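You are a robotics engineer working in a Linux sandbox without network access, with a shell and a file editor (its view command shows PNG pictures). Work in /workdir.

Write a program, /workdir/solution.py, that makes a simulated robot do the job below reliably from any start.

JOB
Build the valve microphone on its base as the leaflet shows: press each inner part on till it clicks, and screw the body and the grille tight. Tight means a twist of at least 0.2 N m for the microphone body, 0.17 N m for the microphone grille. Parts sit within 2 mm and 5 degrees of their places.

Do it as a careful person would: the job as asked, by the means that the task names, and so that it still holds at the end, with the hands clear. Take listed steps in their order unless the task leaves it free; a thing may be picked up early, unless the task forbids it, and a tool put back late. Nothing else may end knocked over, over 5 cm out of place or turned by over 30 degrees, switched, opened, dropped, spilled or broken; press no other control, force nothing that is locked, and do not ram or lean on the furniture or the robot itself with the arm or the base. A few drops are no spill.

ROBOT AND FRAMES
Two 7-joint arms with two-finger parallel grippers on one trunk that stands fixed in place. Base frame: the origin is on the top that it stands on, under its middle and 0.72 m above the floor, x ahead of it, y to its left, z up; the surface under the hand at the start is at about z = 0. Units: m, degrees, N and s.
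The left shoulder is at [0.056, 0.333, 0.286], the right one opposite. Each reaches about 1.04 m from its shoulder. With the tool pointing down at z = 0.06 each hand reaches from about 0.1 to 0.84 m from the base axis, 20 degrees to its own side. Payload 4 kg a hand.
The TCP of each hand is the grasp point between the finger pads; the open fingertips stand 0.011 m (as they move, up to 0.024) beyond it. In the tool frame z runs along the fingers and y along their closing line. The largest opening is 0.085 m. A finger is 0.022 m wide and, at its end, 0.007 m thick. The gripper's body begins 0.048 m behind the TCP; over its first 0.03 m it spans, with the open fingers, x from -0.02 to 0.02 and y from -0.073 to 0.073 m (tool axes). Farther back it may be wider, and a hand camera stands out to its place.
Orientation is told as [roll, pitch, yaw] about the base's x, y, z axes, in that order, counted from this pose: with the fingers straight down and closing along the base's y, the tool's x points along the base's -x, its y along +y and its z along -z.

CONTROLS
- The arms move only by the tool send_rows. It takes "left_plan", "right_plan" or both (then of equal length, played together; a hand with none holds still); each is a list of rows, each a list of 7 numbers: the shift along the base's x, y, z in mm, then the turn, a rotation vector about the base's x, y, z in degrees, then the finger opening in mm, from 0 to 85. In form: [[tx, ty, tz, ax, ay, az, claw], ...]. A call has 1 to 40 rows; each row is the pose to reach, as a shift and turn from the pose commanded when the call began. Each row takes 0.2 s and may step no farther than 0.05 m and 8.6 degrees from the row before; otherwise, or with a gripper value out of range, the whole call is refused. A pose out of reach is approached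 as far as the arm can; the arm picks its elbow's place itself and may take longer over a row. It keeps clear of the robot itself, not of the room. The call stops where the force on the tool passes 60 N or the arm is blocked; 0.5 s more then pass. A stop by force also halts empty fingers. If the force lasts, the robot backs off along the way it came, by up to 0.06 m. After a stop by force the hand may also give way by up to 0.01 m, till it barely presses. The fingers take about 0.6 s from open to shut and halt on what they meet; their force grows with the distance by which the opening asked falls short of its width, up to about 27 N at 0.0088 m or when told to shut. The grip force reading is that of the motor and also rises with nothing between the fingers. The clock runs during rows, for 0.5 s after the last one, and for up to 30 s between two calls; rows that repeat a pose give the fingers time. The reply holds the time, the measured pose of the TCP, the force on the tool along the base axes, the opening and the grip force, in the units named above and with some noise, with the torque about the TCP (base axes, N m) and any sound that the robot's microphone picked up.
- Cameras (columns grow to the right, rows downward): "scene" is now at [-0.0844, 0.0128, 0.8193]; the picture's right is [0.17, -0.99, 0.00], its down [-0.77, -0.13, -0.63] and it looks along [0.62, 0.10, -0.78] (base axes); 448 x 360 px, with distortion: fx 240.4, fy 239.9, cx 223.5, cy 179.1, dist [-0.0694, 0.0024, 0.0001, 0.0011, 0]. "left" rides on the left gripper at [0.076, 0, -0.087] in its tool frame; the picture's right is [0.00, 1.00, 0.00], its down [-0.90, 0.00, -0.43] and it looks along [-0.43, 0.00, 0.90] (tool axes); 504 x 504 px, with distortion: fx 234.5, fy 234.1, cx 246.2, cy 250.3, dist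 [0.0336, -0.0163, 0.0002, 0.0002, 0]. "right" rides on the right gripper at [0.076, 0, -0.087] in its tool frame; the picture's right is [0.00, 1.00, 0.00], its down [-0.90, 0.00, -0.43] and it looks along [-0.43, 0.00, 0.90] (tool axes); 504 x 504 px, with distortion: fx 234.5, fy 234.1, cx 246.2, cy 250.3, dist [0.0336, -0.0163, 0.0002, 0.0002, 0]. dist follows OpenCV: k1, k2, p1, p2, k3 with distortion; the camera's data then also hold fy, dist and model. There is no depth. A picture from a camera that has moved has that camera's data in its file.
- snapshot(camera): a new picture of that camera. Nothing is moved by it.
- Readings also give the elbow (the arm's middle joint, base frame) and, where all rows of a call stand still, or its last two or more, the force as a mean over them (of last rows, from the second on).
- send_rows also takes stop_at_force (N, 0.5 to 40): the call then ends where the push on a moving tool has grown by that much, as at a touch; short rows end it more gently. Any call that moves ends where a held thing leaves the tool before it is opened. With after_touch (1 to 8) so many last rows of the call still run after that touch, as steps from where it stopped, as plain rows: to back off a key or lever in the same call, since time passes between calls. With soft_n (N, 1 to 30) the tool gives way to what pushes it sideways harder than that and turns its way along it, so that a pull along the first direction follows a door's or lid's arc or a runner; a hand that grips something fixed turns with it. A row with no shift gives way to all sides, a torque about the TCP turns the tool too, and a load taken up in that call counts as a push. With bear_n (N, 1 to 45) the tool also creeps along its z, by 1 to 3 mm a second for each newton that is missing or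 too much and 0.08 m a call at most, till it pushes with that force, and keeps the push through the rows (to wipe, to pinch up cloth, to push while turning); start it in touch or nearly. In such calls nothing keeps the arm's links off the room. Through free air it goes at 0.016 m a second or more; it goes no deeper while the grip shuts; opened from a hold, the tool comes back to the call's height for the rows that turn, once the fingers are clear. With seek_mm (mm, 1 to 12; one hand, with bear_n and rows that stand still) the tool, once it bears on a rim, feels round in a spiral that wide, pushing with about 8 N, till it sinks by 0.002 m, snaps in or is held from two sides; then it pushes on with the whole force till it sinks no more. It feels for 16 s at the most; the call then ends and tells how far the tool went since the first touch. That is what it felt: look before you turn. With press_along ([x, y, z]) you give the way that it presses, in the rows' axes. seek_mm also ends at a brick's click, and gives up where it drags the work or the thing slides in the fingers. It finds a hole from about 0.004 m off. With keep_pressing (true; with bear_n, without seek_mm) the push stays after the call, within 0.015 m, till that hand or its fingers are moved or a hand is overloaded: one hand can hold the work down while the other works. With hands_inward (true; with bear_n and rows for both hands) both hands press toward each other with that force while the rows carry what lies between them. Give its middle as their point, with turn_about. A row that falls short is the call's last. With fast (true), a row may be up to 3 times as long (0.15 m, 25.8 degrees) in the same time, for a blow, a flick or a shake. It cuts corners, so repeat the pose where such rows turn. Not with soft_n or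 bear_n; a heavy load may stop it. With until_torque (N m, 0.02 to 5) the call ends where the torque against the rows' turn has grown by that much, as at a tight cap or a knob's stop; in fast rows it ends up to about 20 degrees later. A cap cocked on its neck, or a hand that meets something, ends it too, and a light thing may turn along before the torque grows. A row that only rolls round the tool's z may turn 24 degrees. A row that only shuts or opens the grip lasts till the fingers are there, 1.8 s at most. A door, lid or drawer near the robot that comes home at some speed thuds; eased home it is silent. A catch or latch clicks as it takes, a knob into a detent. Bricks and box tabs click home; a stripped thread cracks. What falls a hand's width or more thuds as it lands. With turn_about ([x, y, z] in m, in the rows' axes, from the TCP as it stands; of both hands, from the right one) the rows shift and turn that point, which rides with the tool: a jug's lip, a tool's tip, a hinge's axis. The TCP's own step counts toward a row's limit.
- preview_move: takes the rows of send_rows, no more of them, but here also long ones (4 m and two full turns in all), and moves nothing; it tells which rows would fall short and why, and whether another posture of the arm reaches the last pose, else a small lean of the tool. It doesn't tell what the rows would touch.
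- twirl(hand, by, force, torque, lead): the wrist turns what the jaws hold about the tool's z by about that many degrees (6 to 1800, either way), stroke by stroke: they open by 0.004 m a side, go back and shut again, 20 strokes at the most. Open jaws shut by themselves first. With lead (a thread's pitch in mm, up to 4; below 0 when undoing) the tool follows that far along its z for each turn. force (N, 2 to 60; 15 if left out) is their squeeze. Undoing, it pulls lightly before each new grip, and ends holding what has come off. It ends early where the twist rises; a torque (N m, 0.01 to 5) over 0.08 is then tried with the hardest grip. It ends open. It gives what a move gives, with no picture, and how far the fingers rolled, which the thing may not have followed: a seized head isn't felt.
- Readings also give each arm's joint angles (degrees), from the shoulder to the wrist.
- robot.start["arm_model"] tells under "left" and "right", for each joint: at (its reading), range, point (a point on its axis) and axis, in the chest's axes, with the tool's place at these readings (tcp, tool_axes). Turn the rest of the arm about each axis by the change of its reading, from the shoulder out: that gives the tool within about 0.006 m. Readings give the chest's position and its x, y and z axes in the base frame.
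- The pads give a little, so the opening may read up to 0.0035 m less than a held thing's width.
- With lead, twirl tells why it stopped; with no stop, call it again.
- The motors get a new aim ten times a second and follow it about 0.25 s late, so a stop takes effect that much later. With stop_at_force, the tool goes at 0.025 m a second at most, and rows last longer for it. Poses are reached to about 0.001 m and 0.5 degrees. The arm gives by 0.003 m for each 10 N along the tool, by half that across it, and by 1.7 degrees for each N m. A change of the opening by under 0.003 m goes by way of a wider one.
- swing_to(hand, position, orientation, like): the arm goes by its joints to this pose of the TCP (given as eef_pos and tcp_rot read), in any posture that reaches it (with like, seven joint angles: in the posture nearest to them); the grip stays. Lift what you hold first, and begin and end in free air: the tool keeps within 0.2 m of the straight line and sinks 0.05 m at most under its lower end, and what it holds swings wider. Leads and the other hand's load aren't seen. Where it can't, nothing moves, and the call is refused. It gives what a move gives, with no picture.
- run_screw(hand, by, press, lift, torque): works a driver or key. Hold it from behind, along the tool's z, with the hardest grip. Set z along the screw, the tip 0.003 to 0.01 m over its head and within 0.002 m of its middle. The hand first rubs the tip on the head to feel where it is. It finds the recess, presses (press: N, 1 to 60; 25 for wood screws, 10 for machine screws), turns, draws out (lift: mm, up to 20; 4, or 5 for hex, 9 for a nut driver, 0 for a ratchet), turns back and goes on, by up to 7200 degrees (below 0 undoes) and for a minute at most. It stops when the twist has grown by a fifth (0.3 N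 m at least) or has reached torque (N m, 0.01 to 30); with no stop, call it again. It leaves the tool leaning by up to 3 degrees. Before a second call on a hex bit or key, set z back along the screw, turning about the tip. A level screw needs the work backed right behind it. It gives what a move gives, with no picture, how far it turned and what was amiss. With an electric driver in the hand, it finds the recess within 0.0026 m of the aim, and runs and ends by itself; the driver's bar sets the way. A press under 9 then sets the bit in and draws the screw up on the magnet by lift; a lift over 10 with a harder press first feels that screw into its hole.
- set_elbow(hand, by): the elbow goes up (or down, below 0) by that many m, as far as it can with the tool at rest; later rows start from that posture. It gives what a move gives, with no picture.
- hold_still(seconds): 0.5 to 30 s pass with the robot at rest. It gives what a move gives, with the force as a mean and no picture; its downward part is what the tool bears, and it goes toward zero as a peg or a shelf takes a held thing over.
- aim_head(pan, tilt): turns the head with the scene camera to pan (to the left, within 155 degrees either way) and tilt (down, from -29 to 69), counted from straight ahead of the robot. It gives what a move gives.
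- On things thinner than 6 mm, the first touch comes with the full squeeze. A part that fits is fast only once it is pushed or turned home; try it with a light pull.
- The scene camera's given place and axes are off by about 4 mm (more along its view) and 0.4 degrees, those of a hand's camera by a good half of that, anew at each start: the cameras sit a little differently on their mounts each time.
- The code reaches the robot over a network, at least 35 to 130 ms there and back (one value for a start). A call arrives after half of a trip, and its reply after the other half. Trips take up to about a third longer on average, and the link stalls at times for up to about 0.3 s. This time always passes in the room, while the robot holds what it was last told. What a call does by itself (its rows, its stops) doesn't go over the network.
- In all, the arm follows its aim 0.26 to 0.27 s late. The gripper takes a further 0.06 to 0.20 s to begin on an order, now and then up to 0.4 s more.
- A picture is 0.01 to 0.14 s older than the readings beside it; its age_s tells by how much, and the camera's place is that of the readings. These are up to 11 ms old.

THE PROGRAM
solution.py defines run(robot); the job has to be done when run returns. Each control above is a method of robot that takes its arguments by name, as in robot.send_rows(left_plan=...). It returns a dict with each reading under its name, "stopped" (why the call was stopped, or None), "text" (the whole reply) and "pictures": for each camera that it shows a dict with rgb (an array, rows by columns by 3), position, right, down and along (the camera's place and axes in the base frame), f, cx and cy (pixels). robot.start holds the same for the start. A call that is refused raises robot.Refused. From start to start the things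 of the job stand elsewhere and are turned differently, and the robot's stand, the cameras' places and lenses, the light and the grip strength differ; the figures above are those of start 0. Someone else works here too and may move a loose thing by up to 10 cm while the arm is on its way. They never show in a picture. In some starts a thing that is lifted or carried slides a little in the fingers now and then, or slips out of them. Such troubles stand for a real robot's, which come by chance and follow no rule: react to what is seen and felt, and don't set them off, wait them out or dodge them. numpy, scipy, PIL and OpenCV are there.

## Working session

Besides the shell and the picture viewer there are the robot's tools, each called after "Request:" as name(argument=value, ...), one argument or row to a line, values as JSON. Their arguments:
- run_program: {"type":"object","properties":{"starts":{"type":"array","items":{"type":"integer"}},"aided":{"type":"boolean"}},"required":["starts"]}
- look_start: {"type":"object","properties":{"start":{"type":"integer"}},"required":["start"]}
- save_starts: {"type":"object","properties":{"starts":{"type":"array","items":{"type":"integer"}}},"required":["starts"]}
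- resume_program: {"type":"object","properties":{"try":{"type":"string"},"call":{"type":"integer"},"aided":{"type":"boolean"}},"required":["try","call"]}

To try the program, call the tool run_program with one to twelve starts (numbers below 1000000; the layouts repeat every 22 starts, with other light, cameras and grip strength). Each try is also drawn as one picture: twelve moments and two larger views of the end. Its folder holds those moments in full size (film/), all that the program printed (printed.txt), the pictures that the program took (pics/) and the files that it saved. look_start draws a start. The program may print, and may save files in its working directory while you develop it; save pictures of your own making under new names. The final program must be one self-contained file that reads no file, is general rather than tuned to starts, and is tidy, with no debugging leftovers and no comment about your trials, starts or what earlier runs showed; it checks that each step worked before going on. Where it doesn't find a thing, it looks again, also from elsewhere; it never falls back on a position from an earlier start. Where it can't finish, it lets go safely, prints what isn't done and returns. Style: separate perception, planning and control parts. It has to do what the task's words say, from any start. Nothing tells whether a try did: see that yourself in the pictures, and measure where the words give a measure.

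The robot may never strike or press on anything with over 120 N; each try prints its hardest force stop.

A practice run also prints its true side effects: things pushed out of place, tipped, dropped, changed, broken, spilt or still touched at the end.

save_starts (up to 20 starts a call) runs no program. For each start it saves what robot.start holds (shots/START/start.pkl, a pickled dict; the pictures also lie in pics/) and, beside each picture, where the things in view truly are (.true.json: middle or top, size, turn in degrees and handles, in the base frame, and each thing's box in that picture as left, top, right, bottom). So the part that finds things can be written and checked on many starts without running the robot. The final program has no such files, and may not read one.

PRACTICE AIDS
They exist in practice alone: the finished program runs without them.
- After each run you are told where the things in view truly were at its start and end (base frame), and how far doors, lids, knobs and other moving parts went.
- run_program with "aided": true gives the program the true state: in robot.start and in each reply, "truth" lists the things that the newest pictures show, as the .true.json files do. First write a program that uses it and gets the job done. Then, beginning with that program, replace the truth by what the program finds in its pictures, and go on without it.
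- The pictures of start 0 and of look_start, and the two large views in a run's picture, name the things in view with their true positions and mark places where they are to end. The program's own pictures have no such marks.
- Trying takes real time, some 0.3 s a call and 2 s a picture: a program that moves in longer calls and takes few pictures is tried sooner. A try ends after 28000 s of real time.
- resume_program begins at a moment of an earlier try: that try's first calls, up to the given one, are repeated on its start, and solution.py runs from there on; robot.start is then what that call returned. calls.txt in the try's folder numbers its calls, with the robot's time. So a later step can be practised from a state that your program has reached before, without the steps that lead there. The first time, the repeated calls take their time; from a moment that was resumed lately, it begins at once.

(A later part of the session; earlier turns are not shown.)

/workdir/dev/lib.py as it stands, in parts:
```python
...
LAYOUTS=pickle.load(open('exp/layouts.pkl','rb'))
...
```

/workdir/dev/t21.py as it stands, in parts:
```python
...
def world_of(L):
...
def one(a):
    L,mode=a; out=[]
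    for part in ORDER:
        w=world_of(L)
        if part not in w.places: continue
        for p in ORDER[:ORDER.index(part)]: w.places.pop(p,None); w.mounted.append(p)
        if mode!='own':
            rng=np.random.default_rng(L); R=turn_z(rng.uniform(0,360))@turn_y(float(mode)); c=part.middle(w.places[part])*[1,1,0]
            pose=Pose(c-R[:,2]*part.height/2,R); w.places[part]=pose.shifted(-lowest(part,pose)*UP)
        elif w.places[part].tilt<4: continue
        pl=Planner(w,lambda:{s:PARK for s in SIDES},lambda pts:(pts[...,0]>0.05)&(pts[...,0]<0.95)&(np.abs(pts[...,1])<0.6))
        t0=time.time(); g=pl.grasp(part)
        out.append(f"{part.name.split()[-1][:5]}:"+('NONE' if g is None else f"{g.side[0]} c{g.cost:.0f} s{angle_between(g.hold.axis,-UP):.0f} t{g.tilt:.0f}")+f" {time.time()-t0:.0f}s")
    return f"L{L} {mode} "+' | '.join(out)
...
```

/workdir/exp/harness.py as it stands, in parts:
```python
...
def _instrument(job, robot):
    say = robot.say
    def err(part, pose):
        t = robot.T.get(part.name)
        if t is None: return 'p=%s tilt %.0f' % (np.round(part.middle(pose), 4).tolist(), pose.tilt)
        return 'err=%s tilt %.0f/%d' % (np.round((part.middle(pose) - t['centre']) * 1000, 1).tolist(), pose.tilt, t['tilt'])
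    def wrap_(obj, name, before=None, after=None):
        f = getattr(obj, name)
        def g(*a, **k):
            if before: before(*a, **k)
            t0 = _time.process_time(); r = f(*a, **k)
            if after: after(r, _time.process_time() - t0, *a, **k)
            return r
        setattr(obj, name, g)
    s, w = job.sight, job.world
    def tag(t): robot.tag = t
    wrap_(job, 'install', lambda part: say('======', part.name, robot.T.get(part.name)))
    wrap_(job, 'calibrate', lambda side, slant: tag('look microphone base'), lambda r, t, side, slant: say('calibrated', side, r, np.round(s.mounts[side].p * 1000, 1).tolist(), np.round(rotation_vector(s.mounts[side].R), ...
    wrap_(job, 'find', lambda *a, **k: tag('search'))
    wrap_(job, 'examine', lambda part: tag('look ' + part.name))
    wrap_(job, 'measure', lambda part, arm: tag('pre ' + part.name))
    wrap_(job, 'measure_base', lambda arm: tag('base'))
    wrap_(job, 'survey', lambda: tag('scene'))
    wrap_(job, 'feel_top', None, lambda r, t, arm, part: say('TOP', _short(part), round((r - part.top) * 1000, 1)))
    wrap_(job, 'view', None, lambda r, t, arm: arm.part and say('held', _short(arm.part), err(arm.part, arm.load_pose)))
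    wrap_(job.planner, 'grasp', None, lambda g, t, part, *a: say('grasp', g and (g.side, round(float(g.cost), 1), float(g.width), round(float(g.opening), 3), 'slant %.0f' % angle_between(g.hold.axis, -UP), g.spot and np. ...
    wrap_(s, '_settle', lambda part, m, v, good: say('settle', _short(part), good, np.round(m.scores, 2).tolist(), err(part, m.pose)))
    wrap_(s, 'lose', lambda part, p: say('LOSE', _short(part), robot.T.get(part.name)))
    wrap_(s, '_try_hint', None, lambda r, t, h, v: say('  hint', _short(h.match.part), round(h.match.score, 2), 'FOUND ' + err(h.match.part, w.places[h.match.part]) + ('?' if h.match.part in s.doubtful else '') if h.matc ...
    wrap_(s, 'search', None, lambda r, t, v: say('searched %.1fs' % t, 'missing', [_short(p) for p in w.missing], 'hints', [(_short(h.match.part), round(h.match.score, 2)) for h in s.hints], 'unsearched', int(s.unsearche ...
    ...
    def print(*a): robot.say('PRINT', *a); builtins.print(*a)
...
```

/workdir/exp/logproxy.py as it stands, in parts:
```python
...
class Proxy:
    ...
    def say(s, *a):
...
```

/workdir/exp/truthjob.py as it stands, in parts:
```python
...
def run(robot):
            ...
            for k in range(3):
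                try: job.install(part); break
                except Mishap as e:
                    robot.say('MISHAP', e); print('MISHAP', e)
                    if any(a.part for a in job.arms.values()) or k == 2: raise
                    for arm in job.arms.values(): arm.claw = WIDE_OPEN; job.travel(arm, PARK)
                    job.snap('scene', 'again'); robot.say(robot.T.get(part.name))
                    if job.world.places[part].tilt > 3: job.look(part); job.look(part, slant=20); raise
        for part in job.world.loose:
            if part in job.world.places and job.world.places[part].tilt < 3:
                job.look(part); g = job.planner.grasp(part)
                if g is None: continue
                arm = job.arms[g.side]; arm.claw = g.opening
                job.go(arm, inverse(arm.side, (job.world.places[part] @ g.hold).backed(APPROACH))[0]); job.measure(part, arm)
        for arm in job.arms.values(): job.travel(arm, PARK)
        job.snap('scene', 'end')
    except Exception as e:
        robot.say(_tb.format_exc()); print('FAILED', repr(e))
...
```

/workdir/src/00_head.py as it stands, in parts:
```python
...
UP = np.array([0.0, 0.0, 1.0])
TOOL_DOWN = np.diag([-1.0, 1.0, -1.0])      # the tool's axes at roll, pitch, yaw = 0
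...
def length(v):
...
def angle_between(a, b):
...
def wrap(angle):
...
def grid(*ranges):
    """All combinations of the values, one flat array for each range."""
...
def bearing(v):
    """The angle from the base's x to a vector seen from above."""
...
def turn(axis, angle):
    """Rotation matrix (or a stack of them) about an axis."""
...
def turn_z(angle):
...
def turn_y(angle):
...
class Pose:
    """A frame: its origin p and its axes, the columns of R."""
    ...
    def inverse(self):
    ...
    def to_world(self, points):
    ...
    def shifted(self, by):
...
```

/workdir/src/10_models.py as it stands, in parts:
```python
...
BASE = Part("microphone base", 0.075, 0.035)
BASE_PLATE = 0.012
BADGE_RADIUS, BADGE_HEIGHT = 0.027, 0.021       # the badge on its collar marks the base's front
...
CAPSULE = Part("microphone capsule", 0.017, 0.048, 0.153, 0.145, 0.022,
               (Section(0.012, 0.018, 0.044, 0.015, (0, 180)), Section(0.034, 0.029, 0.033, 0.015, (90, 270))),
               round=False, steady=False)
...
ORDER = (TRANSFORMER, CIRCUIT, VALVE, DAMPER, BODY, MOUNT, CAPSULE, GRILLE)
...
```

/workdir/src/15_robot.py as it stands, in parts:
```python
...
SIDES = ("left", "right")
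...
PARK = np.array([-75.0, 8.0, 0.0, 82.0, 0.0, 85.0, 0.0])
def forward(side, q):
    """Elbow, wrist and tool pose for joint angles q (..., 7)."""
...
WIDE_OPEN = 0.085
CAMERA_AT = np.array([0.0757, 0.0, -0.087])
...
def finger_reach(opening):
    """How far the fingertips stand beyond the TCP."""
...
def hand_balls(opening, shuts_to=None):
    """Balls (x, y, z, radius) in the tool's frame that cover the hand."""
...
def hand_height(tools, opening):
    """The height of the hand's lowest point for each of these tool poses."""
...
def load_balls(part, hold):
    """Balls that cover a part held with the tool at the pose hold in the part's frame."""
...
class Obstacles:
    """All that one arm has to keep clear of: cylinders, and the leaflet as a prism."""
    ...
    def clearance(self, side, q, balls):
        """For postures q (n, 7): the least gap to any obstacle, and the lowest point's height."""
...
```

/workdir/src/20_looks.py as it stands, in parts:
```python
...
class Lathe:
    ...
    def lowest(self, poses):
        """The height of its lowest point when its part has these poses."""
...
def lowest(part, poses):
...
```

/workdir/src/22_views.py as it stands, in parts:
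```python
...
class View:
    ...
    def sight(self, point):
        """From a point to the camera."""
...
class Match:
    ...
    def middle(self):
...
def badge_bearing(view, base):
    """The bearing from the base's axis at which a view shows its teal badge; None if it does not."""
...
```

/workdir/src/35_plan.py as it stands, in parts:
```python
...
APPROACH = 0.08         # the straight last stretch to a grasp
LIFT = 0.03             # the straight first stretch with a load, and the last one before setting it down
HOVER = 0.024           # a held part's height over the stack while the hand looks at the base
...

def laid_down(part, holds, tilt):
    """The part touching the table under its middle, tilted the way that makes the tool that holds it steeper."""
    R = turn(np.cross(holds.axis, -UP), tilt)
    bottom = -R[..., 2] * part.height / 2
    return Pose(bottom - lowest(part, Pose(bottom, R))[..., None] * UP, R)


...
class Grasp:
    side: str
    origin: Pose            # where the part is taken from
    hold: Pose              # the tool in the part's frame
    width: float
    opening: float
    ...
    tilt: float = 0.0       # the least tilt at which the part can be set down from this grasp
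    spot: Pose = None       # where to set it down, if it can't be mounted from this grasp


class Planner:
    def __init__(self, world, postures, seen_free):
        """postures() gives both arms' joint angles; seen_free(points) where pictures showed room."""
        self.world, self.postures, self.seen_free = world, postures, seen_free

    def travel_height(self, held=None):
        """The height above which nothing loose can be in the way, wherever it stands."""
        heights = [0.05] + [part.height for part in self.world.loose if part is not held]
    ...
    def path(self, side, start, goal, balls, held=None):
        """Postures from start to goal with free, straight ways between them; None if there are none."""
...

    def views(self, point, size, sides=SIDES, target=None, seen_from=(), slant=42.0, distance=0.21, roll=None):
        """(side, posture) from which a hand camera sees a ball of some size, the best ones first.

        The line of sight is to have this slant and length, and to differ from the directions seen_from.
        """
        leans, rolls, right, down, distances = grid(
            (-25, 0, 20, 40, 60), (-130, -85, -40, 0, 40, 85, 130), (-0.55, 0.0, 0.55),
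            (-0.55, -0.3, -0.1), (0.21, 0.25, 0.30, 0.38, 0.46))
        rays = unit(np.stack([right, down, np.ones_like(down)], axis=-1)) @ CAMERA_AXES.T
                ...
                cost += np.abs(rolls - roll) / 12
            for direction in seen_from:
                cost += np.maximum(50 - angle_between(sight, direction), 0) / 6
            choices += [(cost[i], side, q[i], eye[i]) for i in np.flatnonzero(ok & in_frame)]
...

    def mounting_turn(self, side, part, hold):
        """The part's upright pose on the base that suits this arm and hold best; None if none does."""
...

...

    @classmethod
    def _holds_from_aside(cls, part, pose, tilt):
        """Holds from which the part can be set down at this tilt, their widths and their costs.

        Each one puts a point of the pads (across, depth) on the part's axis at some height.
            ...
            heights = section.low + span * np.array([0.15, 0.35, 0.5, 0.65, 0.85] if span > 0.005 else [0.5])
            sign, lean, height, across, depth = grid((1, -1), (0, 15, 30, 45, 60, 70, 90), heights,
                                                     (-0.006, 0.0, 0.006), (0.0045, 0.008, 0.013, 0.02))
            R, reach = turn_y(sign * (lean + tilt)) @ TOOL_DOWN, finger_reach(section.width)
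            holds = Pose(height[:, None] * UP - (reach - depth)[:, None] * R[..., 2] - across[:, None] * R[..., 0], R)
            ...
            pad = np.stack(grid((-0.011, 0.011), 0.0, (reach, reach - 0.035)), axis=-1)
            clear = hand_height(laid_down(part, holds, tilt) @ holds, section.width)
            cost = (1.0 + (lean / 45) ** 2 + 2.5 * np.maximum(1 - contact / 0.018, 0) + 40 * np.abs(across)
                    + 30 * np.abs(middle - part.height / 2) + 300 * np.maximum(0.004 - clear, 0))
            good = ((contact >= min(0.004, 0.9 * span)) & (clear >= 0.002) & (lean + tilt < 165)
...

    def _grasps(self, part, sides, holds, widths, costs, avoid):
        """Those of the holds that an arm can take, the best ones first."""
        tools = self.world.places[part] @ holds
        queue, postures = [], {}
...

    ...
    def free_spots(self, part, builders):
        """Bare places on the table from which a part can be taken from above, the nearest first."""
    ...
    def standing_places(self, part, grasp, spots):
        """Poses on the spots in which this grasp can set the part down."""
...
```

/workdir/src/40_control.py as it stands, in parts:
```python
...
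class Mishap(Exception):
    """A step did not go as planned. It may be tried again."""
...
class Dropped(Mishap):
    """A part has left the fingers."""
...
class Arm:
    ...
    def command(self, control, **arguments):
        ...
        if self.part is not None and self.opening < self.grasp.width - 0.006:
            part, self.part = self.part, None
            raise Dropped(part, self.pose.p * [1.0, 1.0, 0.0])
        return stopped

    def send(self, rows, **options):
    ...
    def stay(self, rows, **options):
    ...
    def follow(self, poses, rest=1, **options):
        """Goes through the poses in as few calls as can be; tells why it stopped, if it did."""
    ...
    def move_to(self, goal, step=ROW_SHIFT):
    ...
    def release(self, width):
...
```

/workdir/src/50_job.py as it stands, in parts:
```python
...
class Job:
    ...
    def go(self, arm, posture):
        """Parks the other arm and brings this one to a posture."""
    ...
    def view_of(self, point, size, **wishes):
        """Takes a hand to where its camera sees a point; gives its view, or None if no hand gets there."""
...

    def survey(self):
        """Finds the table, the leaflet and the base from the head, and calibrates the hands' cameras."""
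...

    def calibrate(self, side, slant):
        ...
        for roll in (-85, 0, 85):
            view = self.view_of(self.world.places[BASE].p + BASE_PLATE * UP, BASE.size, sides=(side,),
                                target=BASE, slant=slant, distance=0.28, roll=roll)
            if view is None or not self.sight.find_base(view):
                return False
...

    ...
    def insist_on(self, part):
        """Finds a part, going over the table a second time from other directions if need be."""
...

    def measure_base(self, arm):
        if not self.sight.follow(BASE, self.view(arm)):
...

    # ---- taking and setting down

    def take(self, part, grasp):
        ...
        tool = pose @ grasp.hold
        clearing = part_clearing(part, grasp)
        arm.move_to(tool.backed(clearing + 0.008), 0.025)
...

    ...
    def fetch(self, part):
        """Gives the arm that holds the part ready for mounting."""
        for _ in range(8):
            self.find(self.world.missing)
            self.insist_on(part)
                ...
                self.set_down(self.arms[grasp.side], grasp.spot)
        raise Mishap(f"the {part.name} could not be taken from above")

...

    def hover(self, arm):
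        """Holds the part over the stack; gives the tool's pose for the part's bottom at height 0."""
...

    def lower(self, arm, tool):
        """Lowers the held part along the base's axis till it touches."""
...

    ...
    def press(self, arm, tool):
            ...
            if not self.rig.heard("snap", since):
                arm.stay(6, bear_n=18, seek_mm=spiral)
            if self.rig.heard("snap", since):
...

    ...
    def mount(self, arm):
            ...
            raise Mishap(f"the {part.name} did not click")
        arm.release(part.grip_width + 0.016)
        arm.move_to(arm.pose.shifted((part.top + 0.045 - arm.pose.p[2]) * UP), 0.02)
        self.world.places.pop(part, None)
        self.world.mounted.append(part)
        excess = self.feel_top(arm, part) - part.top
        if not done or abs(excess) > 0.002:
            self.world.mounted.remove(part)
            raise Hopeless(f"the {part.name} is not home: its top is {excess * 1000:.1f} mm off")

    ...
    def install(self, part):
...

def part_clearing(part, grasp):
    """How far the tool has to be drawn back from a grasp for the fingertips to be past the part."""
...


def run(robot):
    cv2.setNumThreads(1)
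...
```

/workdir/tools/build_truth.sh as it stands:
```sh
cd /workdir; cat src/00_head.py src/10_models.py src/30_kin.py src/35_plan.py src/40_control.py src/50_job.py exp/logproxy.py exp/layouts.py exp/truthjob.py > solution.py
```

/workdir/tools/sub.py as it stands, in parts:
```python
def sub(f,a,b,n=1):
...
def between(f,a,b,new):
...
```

```bash
cd /workdir; cp -r src dev/src_018b; python3 - <<'EOF'
import sys; sys.path.insert(0,'tools')
from sub import *
# ---- planner
between('35_plan.py','    def views(self','        leans, rolls','''    def views(self, point, size, sides=SIDES, target=None, seen_from=(), slant=42.0, distance=0.21,
              roll=None, outward=None):
        """(side, posture) from which a hand camera sees a ball of some size, the best ones first.

        The line of sight is to have this slant and length, and to differ from the directions seen_from.
        The hand's roll and the camera's bearing from the point (outward) may be wished for, too.
        """
''')
sub('35_plan.py','''            for direction in seen_from:
''','''            if outward is not None:
                cost += np.abs(wrap(bearing(sight) - outward)) / 15
            for direction in seen_from:
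''')
between('35_plan.py','    def mounting_turn','    @classmethod\n    def _holds_from_aside','''    def seat(self, side, part, hold):
        """The part's pose on the base that suits this arm and hold best, and its cost; None if none does."""
        base = self.world.places[BASE].p
        obstacles = Obstacles(self.world, side, without=(BASE, part))
        balls = hand_balls(min(part.grip_width + 0.016, WIDE_OPEN))
        heights = np.linspace(part.seat, self.world.stack_top + HOVER + 0.02, 3)
        z, sweep = grid(heights, range(-60, 61, 20) if part.torque else 0)
        facing = not part.round and self.world.front is not None
        best, best_cost = None, np.inf
        for step in range(0, 360, 15):
            yaw = float(self.world.front - 90 + step if facing else step)
            q, ok = inverse(side, Pose(base + z[:, None] * UP, turn_z(yaw + sweep)) @ hold)
            if ok.all() and q[:, 3].min() > 14 and np.abs(q[:, 4]).max() < 80:
                gap = obstacles.clearance(side, q, balls)[0].min()
                cost = (np.abs(q[:, 6]).max() / 90 + np.abs(q[:, 4]).max() / 55 + 100 * max(0.035 - gap, 0.0)
                        + 15 * (facing and step % 180 != 0))
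                if gap > -0.004 and cost < best_cost:
                    best, best_cost = Pose(base + part.seat * UP, turn_z(yaw)), cost
        return best, best_cost

    def grasp(self, part, avoid=()):
        """The best grasp of a loose part: one to mount it from, else one to stand it up or tip it over."""
        pose = self.world.places[part]
        builders = [side for side in SIDES if self.seat(side, part, top_hold(part))[0] is not None]
        if not part.steady:
            grasp = self._grasp_to_mount(part, builders, self._holds_from_aside(part, pose, 0.0, part.seat), avoid)
            if grasp is not None:
                return grasp
        elif pose.tilt < 4:
            grasp = next(self._grasps(part, builders, self._holds_from_above(part), avoid), None)
            if grasp is not None and grasp.cost < 12:
                return grasp
        spots = self.free_spots(part, builders)
        for tilt in (0.0, 55.0, 90.0) if pose.tilt > 45 else (0.0,):
            hopeless = set()
            for grasp in self._grasps(part, SIDES, self._holds_from_aside(part, pose, tilt), avoid):
                kind = (grasp.side, round(grasp.hold.p[2], 3), *np.round(grasp.hold.R[2], 2))
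                if kind not in hopeless:
                    grasp.tilt = tilt
                    grasp.spot = next(self.standing_places(part, grasp, spots), None)
                    if grasp.spot is not None:
                        return grasp
                    hopeless.add(kind)
        return None

    def _grasp_to_mount(self, part, sides, choices, avoid):
        """The grasp that is best for both taking the part and bringing it onto the base."""
        best, best_cost, seat_costs = None, np.inf, {}
        for grasp in self._grasps(part, sides, choices, avoid):
            if grasp.cost >= best_cost:
                break
            kind = (grasp.side, *np.round(grasp.hold.R.ravel(), 2))
            if kind not in seat_costs:
                seat_costs[kind] = self.seat(grasp.side, part, grasp.hold)[1] + 4 * grasp.slanted
            if grasp.cost + seat_costs[kind] < best_cost:
                best, best_cost = grasp, grasp.cost + seat_costs[kind]
        return best

    @staticmethod
    def _holds_from_above(part):
        """Holds along the part's axis, their widths and their costs."""
        yaws = np.array(part.sections[0].yaws, float)
        holds = Pose(np.zeros(3), turn_z(yaws)) @ top_hold(part)
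        return holds, np.full(len(yaws), part.grip_width), np.zeros(len(yaws))

''')
sub('35_plan.py','''    def _holds_from_aside(cls, part, pose, tilt):
        """Holds from which the part can be set down at this tilt, their widths and their costs.
''','''    def _holds_from_aside(cls, part, pose, tilt, support=0.0):
        """Holds from which the part can be set on a support at this tilt, their widths and their costs.
''')
sub('35_plan.py','''            sign, lean, height, across, depth = grid((1, -1), (0, 15, 30, 45, 60, 70, 90), heights,
                                                     (-0.006, 0.0, 0.006), (0.0045, 0.008, 0.013, 0.02))
''','''            sign, lean, height, across, depth = grid((1, -1), (0, 15, 30, 45, 60, 70, 90), heights,
                                                     (-0.006, 0.0, 0.006), (0.003, 0.0045, 0.008, 0.013, 0.02))
''')
sub('35_plan.py','''            clear = hand_height(laid_down(part, holds, tilt) @ holds, section.width)
''','''            clear = support + hand_height(laid_down(part, holds, tilt) @ holds, section.width)
''')
sub('35_plan.py','''+ 30 * np.abs(middle - part.height / 2) + 300 * np.maximum(0.004 - clear, 0))''','''+ 30 * np.abs(middle - part.height / 2) + 300 * np.maximum(0.004 - clear, 0) + 3 * (depth < 0.004))''')
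sub('35_plan.py','''    def _grasps(self, part, sides, holds, widths, costs, avoid):
        """Those of the holds that an arm can take, the best ones first."""
''','''    def _grasps(self, part, sides, choices, avoid):
        """Those of the choices (holds, widths, costs) that an arm can take, the best ones first."""
        holds, widths, costs = choices
''')
sub('35_plan.py','''def laid_down(part''','''def top_hold(part):
    """The tool's pose in the frame of a part that it holds from above."""
    return Pose((part.grip_tip + finger_reach(part.grip_width)) * UP, TOOL_DOWN)


def laid_down(part''')
sub('35_plan.py','''    spot: Pose = None       # where to set it down, if it can't be mounted from this grasp
''','''    spot: Pose = None       # where to set it down, if it can't be mounted from this grasp

    @property
    def slanted(self):
        return self.hold.tilt < 175

    def clearing(self, part):
        """How far the tool has to be drawn back for the fingertips to be past the part."""
        return min(finger_reach(self.width) - load_balls(part, self.hold)[:, 2].min() + 0.004, APPROACH)
''')
# ---- sight
sub('24_sight.py','''        self.world.places.pop(part, None)
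        if part in self.doubtful:
''','''        self.world.places.pop(part, None)
        if part is BASE:
            self.world.front = None
        if part in self.doubtful:
''')
# ---- arm
sub('40_control.py','''            part, self.part = self.part, None
            raise Dropped(part, self.pose.p * [1.0, 1.0, 0.0])
''','''            part = self.part
            self.release(self.grasp.opening)
            raise Dropped(part, self.pose.p * [1.0, 1.0, 0.0])
''')
# ---- job
between('50_job.py','def part_clearing','def run(robot)','')
sub('50_job.py','part_clearing(part, grasp)','grasp.clearing(part)')
sub('50_job.py','        for part in ORDER:\n            job.install(part)','        for part in job.world.loose:\n            job.install(part)')
sub('50_job.py','''            view = self.view_of(self.world.places[BASE].p + BASE_PLATE * UP, BASE.size, sides=(side,),
                                target=BASE, slant=slant, distance=0.28, roll=roll)
''','''            view = self.view_of_base(sides=(side,), slant=slant, roll=roll)
''')
sub('50_job.py','''    def survey(self):''','''    def view_of_base(self, **wishes):
        return self.view_of(self.world.places[BASE].p + BASE_PLATE * UP, BASE.size, target=BASE,
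                            distance=0.28, **wishes)

    def survey(self):''')
between('50_job.py','    def measure_base','    # ---- taking','''    def measure_base(self, view):
        """Brings the base's place up to date; False if that took more than this view."""
        if view is not None and self.sight.follow(BASE, view):
            return True
        self.insist_on(BASE)
        return False

    def badge_seen_from(self, outward):
        view = self.view_of_base(slant=52, outward=outward)
        return badge_bearing(view, self.world.places[BASE]) if self.measure_base(view) else None

    def find_front(self, part):
        """If the part has to face the base's front, looks round the base for its badge, and then straight at it."""
        if part.round or self.world.front is not None:
            return
        for outward in (180, 270, 90, 0, 225, 135, 315, 45):
            rough = self.badge_seen_from(outward)
            if rough is not None:
                fine = self.badge_seen_from(rough)
                self.world.front = rough if fine is None else fine
                return

''')
sub('50_job.py','''        """Gives the arm that holds the part ready for mounting."""
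''','''        """Gives the arm that holds the part ready for mounting."""
        self.find_front(part)
''')
sub('50_job.py','could not be taken from above','could not be taken ready for mounting')
between('50_job.py','    def hover','    def lower','''    def over_stack(self, arm, part, hold, height):
        """Brings a hold over the base, the part's bottom at this height; gives the tool's pose for height 0."""
        seat, _ = self.planner.seat(arm.side, part, hold)
        if seat is None:
            raise Mishap(f"the {arm.side} hand can't reach the base")
        tool = Pose(self.world.places[BASE].p, seat.R) @ hold
        self.go(arm, inverse(arm.side, tool.shifted(height * UP))[0])
        return tool

    def hover(self, arm):
        """Holds the part over the stack; gives the tool's pose for the part's bottom at height 0."""
        for _ in range(4):
            self.find_front(arm.part)
            if arm.grasp.slanted:       # a slanted hand does not see the base from over the stack
                if not self.measure_base(self.view_of_base(sides=(arm.side,), slant=18)):
                    continue
                return self.over_stack(arm, arm.part, arm.grasp.hold, self.world.stack_top + HOVER)
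            before = self.world.places[BASE].p
            tool = self.over_stack(arm, arm.part, arm.grasp.hold, self.world.stack_top + HOVER)
            if self.measure_base(self.view(arm)) and length(self.world.places[BASE].p - before) < 0.008:
                return tool.shifted(self.world.places[BASE].p - before)
        raise Mishap("the base is not where it was seen")

''')
sub('50_job.py','arm.stay(6, bear_n=18, seek_mm=spiral)','arm.stay(6, bear_n=18, seek_mm=spiral, press_along=[0.0, 0.0, -1.0])')
sub('50_job.py','''        arm.release(part.grip_width + 0.016)
        arm.move_to(arm.pose.shifted((part.top + 0.045 - arm.pose.p[2]) * UP), 0.02)
        self.world.places.pop(part, None)
        self.world.mounted.append(part)
''','''        arm.release(arm.grasp.width + 0.016)
        self.world.places.pop(part, None)
        self.world.mounted.append(part)
        arm.move_to(arm.pose.shifted((part.top + 0.045 - arm.pose.p[2]) * UP), 0.02)
        if arm.grasp.slanted:
            self.over_stack(arm, part, top_hold(part), part.top)
''')
sub('/workdir/exp/harness.py',"wrap_(job, 'measure_base', lambda arm: tag('base'))","wrap_(job, 'hover', lambda arm: tag('base'))\n    wrap_(job, 'badge_seen_from', lambda o: tag('badge'), lambda r, t, o: say('badge from', round(o), r, 'true', robot.T.get(BASE.name) and wrap(robot.T[BASE.name]['yaw'] - 90)))")
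EOF
grep -n "mounting_turn\|part_clearing" src/*.py dev/t21.py exp/harness.py
cat > dev/t33.py <<'EOF'
exec(open('/workdir/dev/t21.py').read().split("def one")[0])
def one(a):
    L,mode=a; part=CAPSULE
    w=world_of(L); w.front=float(LAYOUTS[L][BASE.name]['yaw']-90)
    for p in ORDER[:ORDER.index(part)]: w.places.pop(p,None); w.mounted.append(p)
    rng=np.random.default_rng(L)
    if mode!='own':
        R=turn_z(rng.uniform(0,360))@(turn([1.,0,0],90.) if mode=='flat' else turn_y(float(mode))); c=part.middle(w.places[part])*[1,1,0]
        pose=Pose(c-R[:,2]*part.height/2,R); w.places[part]=pose.shifted(-lowest(part,pose)*UP)
    pl=Planner(w,lambda:{s:PARK for s in SIDES},lambda pts:(pts[...,0]>-0.05)&(pts[...,0]<0.95)&(np.abs(pts[...,1])<0.6))
    t0=time.time(); g=pl.grasp(part); t=time.time()-t0
    if g is None: return f"L{L} {mode} NONE"
    seat,c=pl.seat(g.side,part,g.hold); out=f"L{L} {mode} {g.side[0]} w{g.width*1000:.0f} c{g.cost:.1f} s{angle_between(g.hold.axis,-UP):.0f} spot {g.spot is not None} seatcost {c:.1f} {t:.1f}s"
    if seat is not None:
        q=inverse(g.side,seat@g.hold)[0]; out+=f" q{np.round(q).astype(int).tolist()}"
        q0=inverse(g.side,(g.origin@g.hold).shifted(LIFT*UP))[0]; balls=np.r_[hand_balls(g.width),load_balls(part,g.hold)]
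        qh=inverse(g.side,(seat@g.hold).shifted((w.stack_top+HOVER-part.seat)*UP))[0]
        side,qv=next(pl.views(w.places[BASE].p+BASE_PLATE*UP,BASE.size,target=BASE,distance=0.28,sides=(g.side,),slant=18))
        for a_,b_ in ((q0,qv),(qv,qh)):
            p=pl.path(g.side,a_,b_,balls,part); out+=f" path {p and len(p)}"
    if mode=='own':
        pt=w.places[BASE].p+BASE_PLATE*UP; r=[]
        for o in (w.front,180,270,90,0):
            side,q=next(pl.views(pt,BASE.size,target=BASE,distance=0.28,slant=52,outward=o)); eye=forward(side,q)[2].to_world(CAMERA_AT[None])[0]
            r.append((int(wrap(bearing(eye-pt)-w.front)),int(angle_between(eye-pt,UP)),int(length(eye-pt)*100)))
        out+=f" views {r}"
    return out
with mp.Pool(2) as P:
    for r in P.imap(one,[(L,m) for m in sys.argv[1].split(',') for L in range(0,22,int(sys.argv[2]))]): print(r,flush=True)
EOF
time python3 dev/t33.py own,flat,100 1
```

```text
L0 own l w12 c3.7 s0 spot False seatcost 0.1 1.0s q[7, 35, 0, 80, 0, 65, -5] path 3 path 2 views [(-8, 42, 30), (-95, 45, 37), (-8, 42, 30), (-176, 34, 38), (85, 19, 30)]
L1 own l w12 c1.7 s0 spot False seatcost 0.6 0.2s q[17, 25, 0, 96, 0, 58, 51] path 4 path 2 views [(0, 32, 30), (167, 35, 30), (-120, 42, 30), (59, 34, 38), (-19, 41, 30)]
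L2 own r w12 c1.3 s0 spot False seatcost 0.2 0.2s q[24, 40, 0, 70, 0, 70, -18] path 3 path 2 views [(14, 42, 29), (82, 35, 29), (165, 41, 37), (-4, 26, 30), (-95, 19, 30)]
L3 own l w34 c5.7 s15 spot False seatcost 0.1 2.6s q[60, 13, 0, 118, 2, 64, 5] path 3 path 2 views [(7, 44, 30), (-122, 19, 30), (-11, 41, 29), (158, 42, 37), (65, 34, 38)]
L4 own l w12 c0.9 s0 spot False seatcost 0.8 0.2s q[38, 41, 0, 69, 0, 70, 75] path 4 path 2 views [(0, 34, 38), (-164, 42, 29), (-65, 41, 38), (116, 26, 29), (24, 19, 30)]
L5 own l w12 c1.4 s0 spot False seatcost 0.3 0.2s q[27, 27, 0, 93, 0, 60, -24] path 3 path 2 views [(0, 29, 37), (91, 35, 29), (170, 42, 29), (16, 26, 29), (-75, 32, 29)]
L6 own l w34 c4.8 s15 spot False seatcost 0.9 0.9s q[28, 47, 0, 58, 13, 83, 56] path 4 path 2 views [(-4, 26, 29), (-105, 46, 30), (-4, 26, 29), (-171, 41, 38), (105, 19, 29)]
L7 own l w12 c3.5 s0 spot False seatcost 0.1 0.7s q[77, 29, 0, 90, 0, 61, 11] path 3 path 2 views [(9, 19, 30), (9, 19, 30), (88, 42, 37), (-101, 41, 30), (175, 38, 37)]
L8 own r w12 c1.3 s0 spot False seatcost 0.7 0.2s q[46, 35, 0, 80, 0, 65, -62] path 3 path 2 views [(-1, 35, 29), (-85, 35, 30), (20, 26, 30), (-160, 26, 29), (106, 32, 30)]
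L9 own l w12 c1.3 s0 spot False seatcost 0.2 0.1s q[13, 39, 0, 72, 0, 69, -17] path 3 path 2 views [(-8, 34, 37), (82, 46, 30), (172, 41, 38), (-8, 34, 37), (-107, 19, 29)]
L10 own l w12 c6.3 s30 spot False seatcost 15.9 0.7s q[23, 55, 0, 48, 21, 99, 44] path 4 path 3 views [(4, 34, 38), (101, 26, 29), (-174, 41, 37), (4, 34, 38), (-94, 19, 29)]
L11 own l w12 c1.0 s0 spot False seatcost 0.5 0.2s q[46, 36, 0, 77, 0, 67, 47] path 3 path 2 views [(0, 32, 29), (-167, 35, 30), (-83, 41, 37), (93, 41, 37), (0, 32, 29)]
L12 own l w12 c1.9 s0 spot False seatcost 0.6 0.2s q[57, 22, 0, 102, 0, 56, 52] path 3 path 2 views [(0, 32, 29), (-156, 26, 29), (-57, 41, 29), (111, 32, 30), (34, 32, 29)]
L13 own l w12 c1.6 s0 spot False seatcost 0.3 0.1s q[61, 17, 0, 109, 0, 53, 26] path 3 path 2 views [(9, 26, 29), (-14, 26, 29), (97, 41, 30), (-103, 41, 29), (174, 38, 38)]
L14 own l w12 c1.4 s0 spot False seatcost 0.4 0.1s q[6, 33, 0, 83, 0, 64, -33] path 3 path 2 views [(0, 41, 38), (72, 26, 29), (143, 42, 29), (-24, 34, 38), (-122, 19, 30)]
L15 own l w34 c4.6 s0 spot False seatcost 1.9 1.8s q[87, 34, 0, 82, 0, 64, 85] path 3 path 3 views [(0, 34, 37), (-165, 41, 37), (-68, 55, 37), (71, 44, 30), (-2, 29, 37)]
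L16 own l w12 c1.5 s0 spot False seatcost 0.1 0.2s q[36, 33, 0, 84, 0, 64, 5] path 3 path 2 views [(0, 19, 30), (120, 35, 30), (-138, 26, 29), (37, 41, 37), (-47, 19, 29)]
L17 own l w12 c1.6 s0 spot False seatcost 0.2 0.1s q[9, 36, 0, 78, 0, 66, -19] path 4 path 2 views [(4, 41, 37), (-93, 26, 29), (-9, 41, 37), (169, 34, 37), (70, 19, 29)]
L18 own l w12 c2.1 s0 spot False seatcost 0.0 0.2s q[16, 16, 0, 111, 0, 53, 1] path 3 path 2 views [(3, 54, 30), (-74, 26, 29), (14, 42, 29), (-170, 34, 38), (109, 41, 29)]
L19 own l w12 c1.2 s0 spot False seatcost 0.3 0.1s q[23, 32, 0, 85, 0, 63, -25] path 3 path 2 views [(-1, 29, 37), (90, 35, 29), (162, 42, 30), (-1, 29, 37), (-97, 34, 38)]
L20 own r w12 c1.4 s0 spot False seatcost 0.2 0.2s q[44, 40, 0, 70, 0, 70, -19] path 4 path 2 views [(31, 44, 25), (-121, 35, 30), (-22, 26, 29), (154, 41, 37), (71, 19, 30)]
L21 own r w12 c1.1 s0 spot False seatcost 0.6 0.2s q[30, 31, 0, 87, 0, 62, 57] path 3 path 2 views [(6, 35, 30), (6, 35, 30), (89, 41, 38), (-71, 42, 30), (-147, 44, 25)]
L0 flat l w34 c9.5 s90 spot False seatcost 1.7 0.1s q[-27, 71, 0, 69, -67, 108, -36] path 4 path 4
L1 flat l w34 c9.0 s90 spot False seatcost 16.4 0.2s q[-22, 65, 0, 90, -62, 102, -22] path 4 path 4
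L2 flat l w34 c8.7 s90 spot False seatcost 1.6 0.3s q[12, 64, 0, 95, 73, -84, -20] path 4 path 4
L3 flat NONE
L4 flat l w34 c13.3 s90 spot False seatcost 4.2 0.2s q[57, 63, 0, 137, -35, -107, -11] path 4 path 4
L5 flat l w34 c12.0 s90 spot False seatcost 4.9 0.2s q[-15, 62, 0, 104, -73, 94, -13] path 3 path 4
L6 flat r w34 c9.4 s100 spot True seatcost 15.2 0.1s q[46, 69, 0, 113, -12, -101, 0] path 4 path 3
L7 flat l w34 c11.7 s90 spot False seatcost 19.1 0.2s q[38, 64, 0, 97, -71, 97, -18] path 3 path 4
L8 flat l w34 c9.8 s90 spot False seatcost 2.9 0.2s q[-4, 63, 0, 102, -70, 95, -14] path 3 path 4
L9 flat l w34 c9.4 s90 spot False seatcost 1.8 0.2s q[-21, 68, 0, 80, -76, 99, -32] path 3 path 4
L10 flat NONE
L11 flat l w34 c8.7 s90 spot False seatcost 16.3 0.1s q[13, 62, 0, 129, 66, -95, 10] path 3 path 4
L12 flat l w34 c10.0 s90 spot False seatcost 16.5 0.2s q[7, 61, 0, 125, -78, 89, 6] path 3 path 4
L13 flat l w34 c12.1 s90 spot False seatcost 16.3 0.2s q[6, 60, 0, 125, -69, 88, 5] path 3 path 4
L14 flat l w34 c9.7 s90 spot False seatcost 16.4 0.2s q[43, 62, 0, 132, -71, -95, -14] path 4 path 4
L15 flat l w34 c9.4 s90 spot False seatcost 1.6 0.2s q[53, 71, 0, 72, -66, 107, -34] path 3 path 3
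L16 flat l w34 c8.9 s90 spot False seatcost 2.5 0.3s q[71, 70, 0, 73, 65, 107, 33] path 3 path 4
L17 flat l w34 c9.5 s90 spot False seatcost 1.7 0.2s q[-27, 66, 0, 86, -75, 98, -26] path 4 path 4
L18 flat r w34 c11.1 s90 spot False seatcost 0.6 0.3s q[44, 60, 0, 122, 29, -92, 1] path 2 path 4
L19 flat l w34 c9.9 s90 spot False seatcost 3.3 0.2s q[-16, 63, 0, 100, -77, 94, -17] path 3 path 4
L20 flat l w34 c9.1 s90 spot False seatcost 1.5 0.3s q[-6, 64, 0, 136, 72, -96, 19] path 4 path 4
L21 flat r w34 c8.9 s90 spot False seatcost 16.6 0.3s q[-5, 70, 0, 74, -63, 108, -32] path 3 path 4
L0 100 l w12 c10.3 s90 spot False seatcost 16.3 0.7s q[-25, 65, 0, 136, 59, -101, 18] path 3 path 4
L1 100 r w12 c6.6 s70 spot True seatcost 2.8 0.1s q[24, 60, 0, 72, -76, 75, 130] path 3 path 3
L2 100 r w12 c6.7 s90 spot False seatcost 3.1 1.0s q[46, 64, 0, 135, -42, -104, -13] path 3 path 4
L3 100 l w12 c8.0 s60 spot False seatcost 0.8 1.3s q[12, 37, 0, 116, -32, 83, -16] path 3 path 4
L4 100 r w12 c6.9 s90 spot False seatcost 1.3 0.9s q[1, 62, 0, 127, 66, -94, 9] path 3 path 4
L5 100 l w12 c7.8 s90 spot False seatcost 16.5 0.4s q[-11, 66, 0, 88, -64, 102, -23] path 3 path 4
L6 100 l w12 c11.5 s45 spot False seatcost 17.1 0.2s q[41, 58, 0, 51, 38, 96, -125] path None path 3
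L7 100 l w12 c5.6 s115 spot True seatcost inf 0.6s
L8 100 r w12 c5.6 s70 spot False seatcost 3.0 1.2s q[82, 49, 0, 102, 74, 76, -151] path 3 path 3
L9 100 l w12 c7.3 s90 spot False seatcost 0.9 0.3s q[34, 65, 0, 136, -40, -106, -14] path 3 path 4
L10 100 r w12 c4.3 s100 spot True seatcost 2.9 0.9s q[70, 82, 0, 55, -73, -88, -138] path 4 path 3
L11 100 l w12 c6.4 s90 spot False seatcost 16.3 0.5s q[13, 63, 0, 129, 66, -95, 11] path 3 path 4
L12 100 l w12 c6.7 s90 spot False seatcost 1.5 0.7s q[7, 62, 0, 125, -78, 89, 6] path 3 path 4
L13 100 l w12 c3.8 s100 spot True seatcost 18.1 0.6s q[4, 75, 0, 134, -78, 95, -151] path 3 path 3
L14 100 l w12 c5.2 s70 spot False seatcost 1.5 0.6s q[40, 42, 0, 134, -68, -69, 4] path 3 path 4
L15 100 r w12 c10.5 s45 spot True seatcost inf 0.2s
L16 100 r w12 c8.0 s70 spot False seatcost 1.6 1.7s q[14, 68, 0, 53, -53, 107, -47] path 3 path 3
L17 100 l w12 c5.1 s60 spot False seatcost 1.2 0.5s q[28, 31, 0, 137, -43, -51, 10] path 3 path 3
L18 100 r w12 c7.9 s90 spot False seatcost 15.0 0.9s q[58, 62, 0, 125, 0, -97, 0] path 3 path 3
L19 100 l w12 c6.6 s30 spot False seatcost 2.1 0.8s q[35, 20, 0, 116, 43, 26, 107] path 4 path 3
L20 100 r w12 c5.5 s70 spot False seatcost 0.9 0.7s q[64, 42, 0, 136, -39, -69, 1] path 3 path 4
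L21 100 r w12 c8.2 s70 spot False seatcost 1.7 1.2s q[-9, 46, 0, 112, -77, 74, -22] path 3 path 4
real	1m9.079s
user	1m37.172s
sys	0m5.545s
```

```bash
cd /workdir; cat > dev/t34.py <<'EOF'
exec(open('/workdir/dev/t21.py').read().split("def one")[0])
def one(L):
    part=CAPSULE
    w=world_of(L); w.front=float(LAYOUTS[L][BASE.name]['yaw']-90)
    for p in ORDER[:ORDER.index(part)]: w.places.pop(p,None); w.mounted.append(p)
    pl=Planner(w,lambda:{s:PARK for s in SIDES},None)
    pt=w.places[BASE].p+BADGE_HEIGHT*UP; r=[]
    for o in (w.front,180,270,90,0):
        side,q=next(pl.views(pt,0.035,target=BASE,distance=0.23,slant=60,outward=o)); eye=forward(side,q)[2].to_world(CAMERA_AT[None])[0]
        r.append((int(wrap(bearing(eye-pt)-w.front)),int(angle_between(eye-pt,UP)),int(length(eye-pt)*100)))
    return f"L{L} front {wrap(w.front):.0f} {r}"
with mp.Pool(2) as P:
    for r in P.imap(one,range(22)): print(r,flush=True)
EOF
time python3 dev/t34.py; grep -h -A22 "held capsule" runs/018_start134/log.txt | cut -c1-230 | head -50
```

```text
L0 front -92 [(-6, 47, 25), (-95, 45, 30), (-6, 47, 25), (-177, 25, 25), (96, 29, 24)]
L1 front 22 [(-1, 51, 24), (168, 55, 25), (-110, 55, 25), (74, 29, 25), (-1, 51, 24)]
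L2 front 96 [(3, 55, 25), (84, 55, 25), (174, 29, 25), (3, 55, 25), (-105, 29, 25)]
L3 front -65 [(-4, 58, 30), (-123, 25, 20), (-25, 47, 30), (165, 60, 38), (45, 51, 24)]
L4 front -23 [(5, 33, 25), (-131, 46, 25), (-65, 41, 29), (114, 34, 25), (23, 29, 25)]
L5 front 87 [(0, 29, 25), (99, 55, 25), (-179, 55, 25), (0, 29, 25), (-76, 51, 24)]
L6 front -86 [(-12, 55, 25), (-93, 55, 25), (-12, 55, 25), (175, 29, 25), (83, 34, 30)]
L7 front -178 [(18, 55, 46), (18, 55, 46), (81, 60, 37), (-108, 58, 30), (-158, 51, 24)]
L8 front -106 [(-1, 35, 30), (-74, 34, 30), (24, 42, 25), (-164, 42, 24), (106, 51, 25)]
L9 front 94 [(3, 29, 24), (82, 46, 24), (170, 55, 24), (-8, 34, 30), (-96, 29, 24)]
L10 front 83 [(2, 25, 24), (95, 46, 24), (-176, 55, 24), (4, 34, 29), (-82, 29, 25)]
L11 front -3 [(1, 51, 24), (-177, 34, 29), (-86, 42, 24), (77, 51, 24), (1, 51, 24)]
L12 front -19 [(5, 42, 24), (-152, 29, 24), (-76, 51, 25), (110, 51, 24), (29, 42, 25)]
L13 front -177 [(2, 29, 25), (-8, 29, 24), (78, 51, 25), (-84, 51, 24), (159, 42, 24)]
L14 front 117 [(0, 41, 29), (55, 45, 29), (146, 47, 25), (-26, 25, 24), (-122, 33, 25)]
L15 front 8 [(0, 34, 29), (-149, 55, 38), (-68, 55, 38), (71, 44, 24), (-2, 29, 30)]
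L16 front 49 [(3, 29, 24), (131, 34, 29), (-123, 51, 25), (37, 41, 30), (-47, 51, 25)]
L17 front -80 [(-1, 34, 24), (-99, 46, 24), (-19, 47, 25), (169, 34, 29), (82, 29, 24)]
L18 front -107 [(-12, 57, 25), (-68, 29, 24), (25, 55, 25), (-155, 29, 25), (102, 58, 30)]
L19 front 92 [(-1, 29, 24), (92, 55, 24), (173, 55, 25), (-1, 29, 24), (-77, 51, 25)]
L20 front -65 [(-11, 42, 25), (-113, 41, 29), (-11, 42, 25), (154, 41, 29), (69, 51, 24)]
L21 front 177 [(-8, 47, 24), (-8, 47, 24), (89, 41, 29), (-81, 55, 24), (174, 51, 25)]
# held capsule err=[-0.3, 0.3, 4.2] tilt 0/0
# settle base True [1.13] err=[0.0, 0.1, -0.5] tilt 0/0
275 t=653.9  r 4x[0.3,-0.2,-13.2,0.0,0.0,0.0,2.0] {'stop_at_force': 3.0} p=[0.5754,-0.0967,0.2113] r=[0.1,0.1,-150.1] F=[-0.1,1.1,-0.3] M=[-0.03,-0.02,-0.04] o=0.0121 q=[24,39,0,68,0,73,5] 
276 t=655.2  r 4x[-0.7,-0.3,-4.0,0.0,0.0,0.0,2.0] {'stop_at_force': 3.0} p=[0.5742,-0.098,0.2074] r=[0.1,0.1,-150.1] F=[0.3,0.4,-0.7] M=[0.0,-0.02,0.01] o=0.0121 q=[24,39,0,69,0,72,6] 
277 t=656.6  r 4x[0.5,1.0,-4.1,0.0,0.0,0.0,2.0] {'stop_at_force': 3.0} p=[0.5745,-0.0968,0.2031] r=[0.1,0.1,-150.1] F=[-0.4,-0.8,-1.4] M=[0.03,0.03,0.0] o=0.0121 q=[24,39,0,69,0,72,5] 
278 t=658.5  r 10x[0.2,-0.2,-16.8,0.0,0.0,0.0,2.0] {'stop_at_force': 3.0} p=[0.5748,-0.097,0.1959] r=[0.1,0.0,-150.1] F=[1.5,0.3,-1.7] M=[0.0,0.06,-0.02] o=0.0121 q=[24,40,0,70,0,71,6] ['heard: snap','stopped in row 7 (right hand)
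279 t=659.8  r 3x[0.0,0.0,0.0,0.0,0.0,0.0,28.0]  p=[0.5747,-0.0973,0.197] r=[0.1,0.0,-150.1] F=[-0.4,-0.3,0.1] M=[0.03,0.01,0.04] o=0.0275 q=[24,40,0,70,0,71,6] 
280 t=661.2  r 4x[0.0,0.0,41.0,0.0,0.0,0.0,28.0]  p=[0.5752,-0.0968,0.2381] r=[0.1,0.0,-150.1] F=[-0.3,-0.8,-0.1] M=[0.0,-0.01,0.04] o=0.0275 q=[24,38,0,65,0,77,5] 
281 t=662.7  r 3x[0.0,0.0,0.0,0.0,0.0,0.0,0.0]  p=[0.5752,-0.0968,0.2379] r=[0.1,0.0,-150.1] F=[0.0,-0.3,-0.3] M=[0.0,0.01,0.01] o=0.0 q=[24,38,0,65,0,77,5] 
282 t=663.7  r 2x[-0.2,-0.1,-5.8,0.1,0.0,-0.0,0.0]  p=[0.5752,-0.0968,0.2324] r=[0.1,0.0,-150.1] F=[-0.3,0.3,0.1] M=[-0.02,0.0,-0.03] o=0.0 q=[24,38,0,66,0,76,5] 
283 t=666.3  r 12x[-0.2,-0.1,-20.3,0.0,0.0,0.0,0.0] {'stop_at_force': 3.0} p=[0.5745,-0.0967,0.2165] r=[0.1,0.0,-150.1] F=[0.9,-0.2,0.4] M=[-0.02,-0.02,0.0] o=0.0 q=[24,39,0,68,0,74,5] ['stopped in row 10 (right hand): the force o
284 t=667.4  r 4x[0.5,-0.2,-4.4,0.0,0.0,0.0,0.0] {'stop_at_force': 3.0} p=[0.5745,-0.0968,0.2165] r=[0.1,0.0,-150.1] F=[-0.1,0.3,0.7] M=[-0.04,-0.04,-0.02] o=0.0 q=[24,39,0,68,0,74,5] ['stopped in row 3 (right hand): the force on 
285 t=668.4  r 2x[0.5,-0.1,30.6,0.1,0.0,-0.0,0.0]  p=[0.5738,-0.0978,0.2468] r=[-0.2,0.0,-150.1] F=[0.2,-0.1,-0.6] M=[0.0,0.01,-0.02] o=0.0 q=[24,38,-1,64,0,78,6] 
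# TOP capsule -0.6
# ====== microphone grille {'name': 'microphone grille', 'centre': [0.595, 0.158, 0.037], 'size': [0.052, 0.052, 0.074], 'yaw': -87.0, 'tilt': 0, 'foot_top_z': [0.0, 0.075]}
286 t=671.2 swing_to r   p=[0.5858,0.0566,0.2136] r=[0.1,-0.3,-177.5] F=[-0.3,0.2,-0.8] M=[-0.01,0.0,0.03] o=0.0 q=[36,54,1,38,-1,88,-33] 
287 t=672.6 swing_to r   p=[0.5861,0.0563,0.1235] r=[0.0,-0.2,-177.5] F=[0.1,0.2,-0.7] M=[-0.01,0.02,0.0] o=0.0 q=[36,56,1,49,-1,75,-33] 
288 t=674.4  r 3x[0.0,0.0,0.0,0.0,0.0,0.0,85.0]  p=[0.5861,0.0562,0.1235] r=[0.0,0.1,-177.5] F=[-0.2,-0.2,0.0] M=[0.03,0.0,-0.02] o=0.0852 q=[36,56,1,50,0,74,-33] 
289 snapshot right look microphone grille
290 t=679.0 swing_to r   p=[0.4937,0.1579,0.1236] r=[0.1,-0.1,-97.6] F=[-0.3,-0.8,0.8] M=[-0.04,0.0,-0.01] o=0.0852 q=[48,56,-2,49,2,74,33] 
291 snapshot right look microphone grille
# settle grille True [1.03, 1.09] err=[0.1, -0.2, 0.0] tilt 0/0
# grasp ('right', 1.7, 0.052, 0.076, 'slant 15', [0.54, 0.09, 0.0], 0.0) 0.4s
real	0m3.319s
user	0m4.909s
sys	0m0.229s
```

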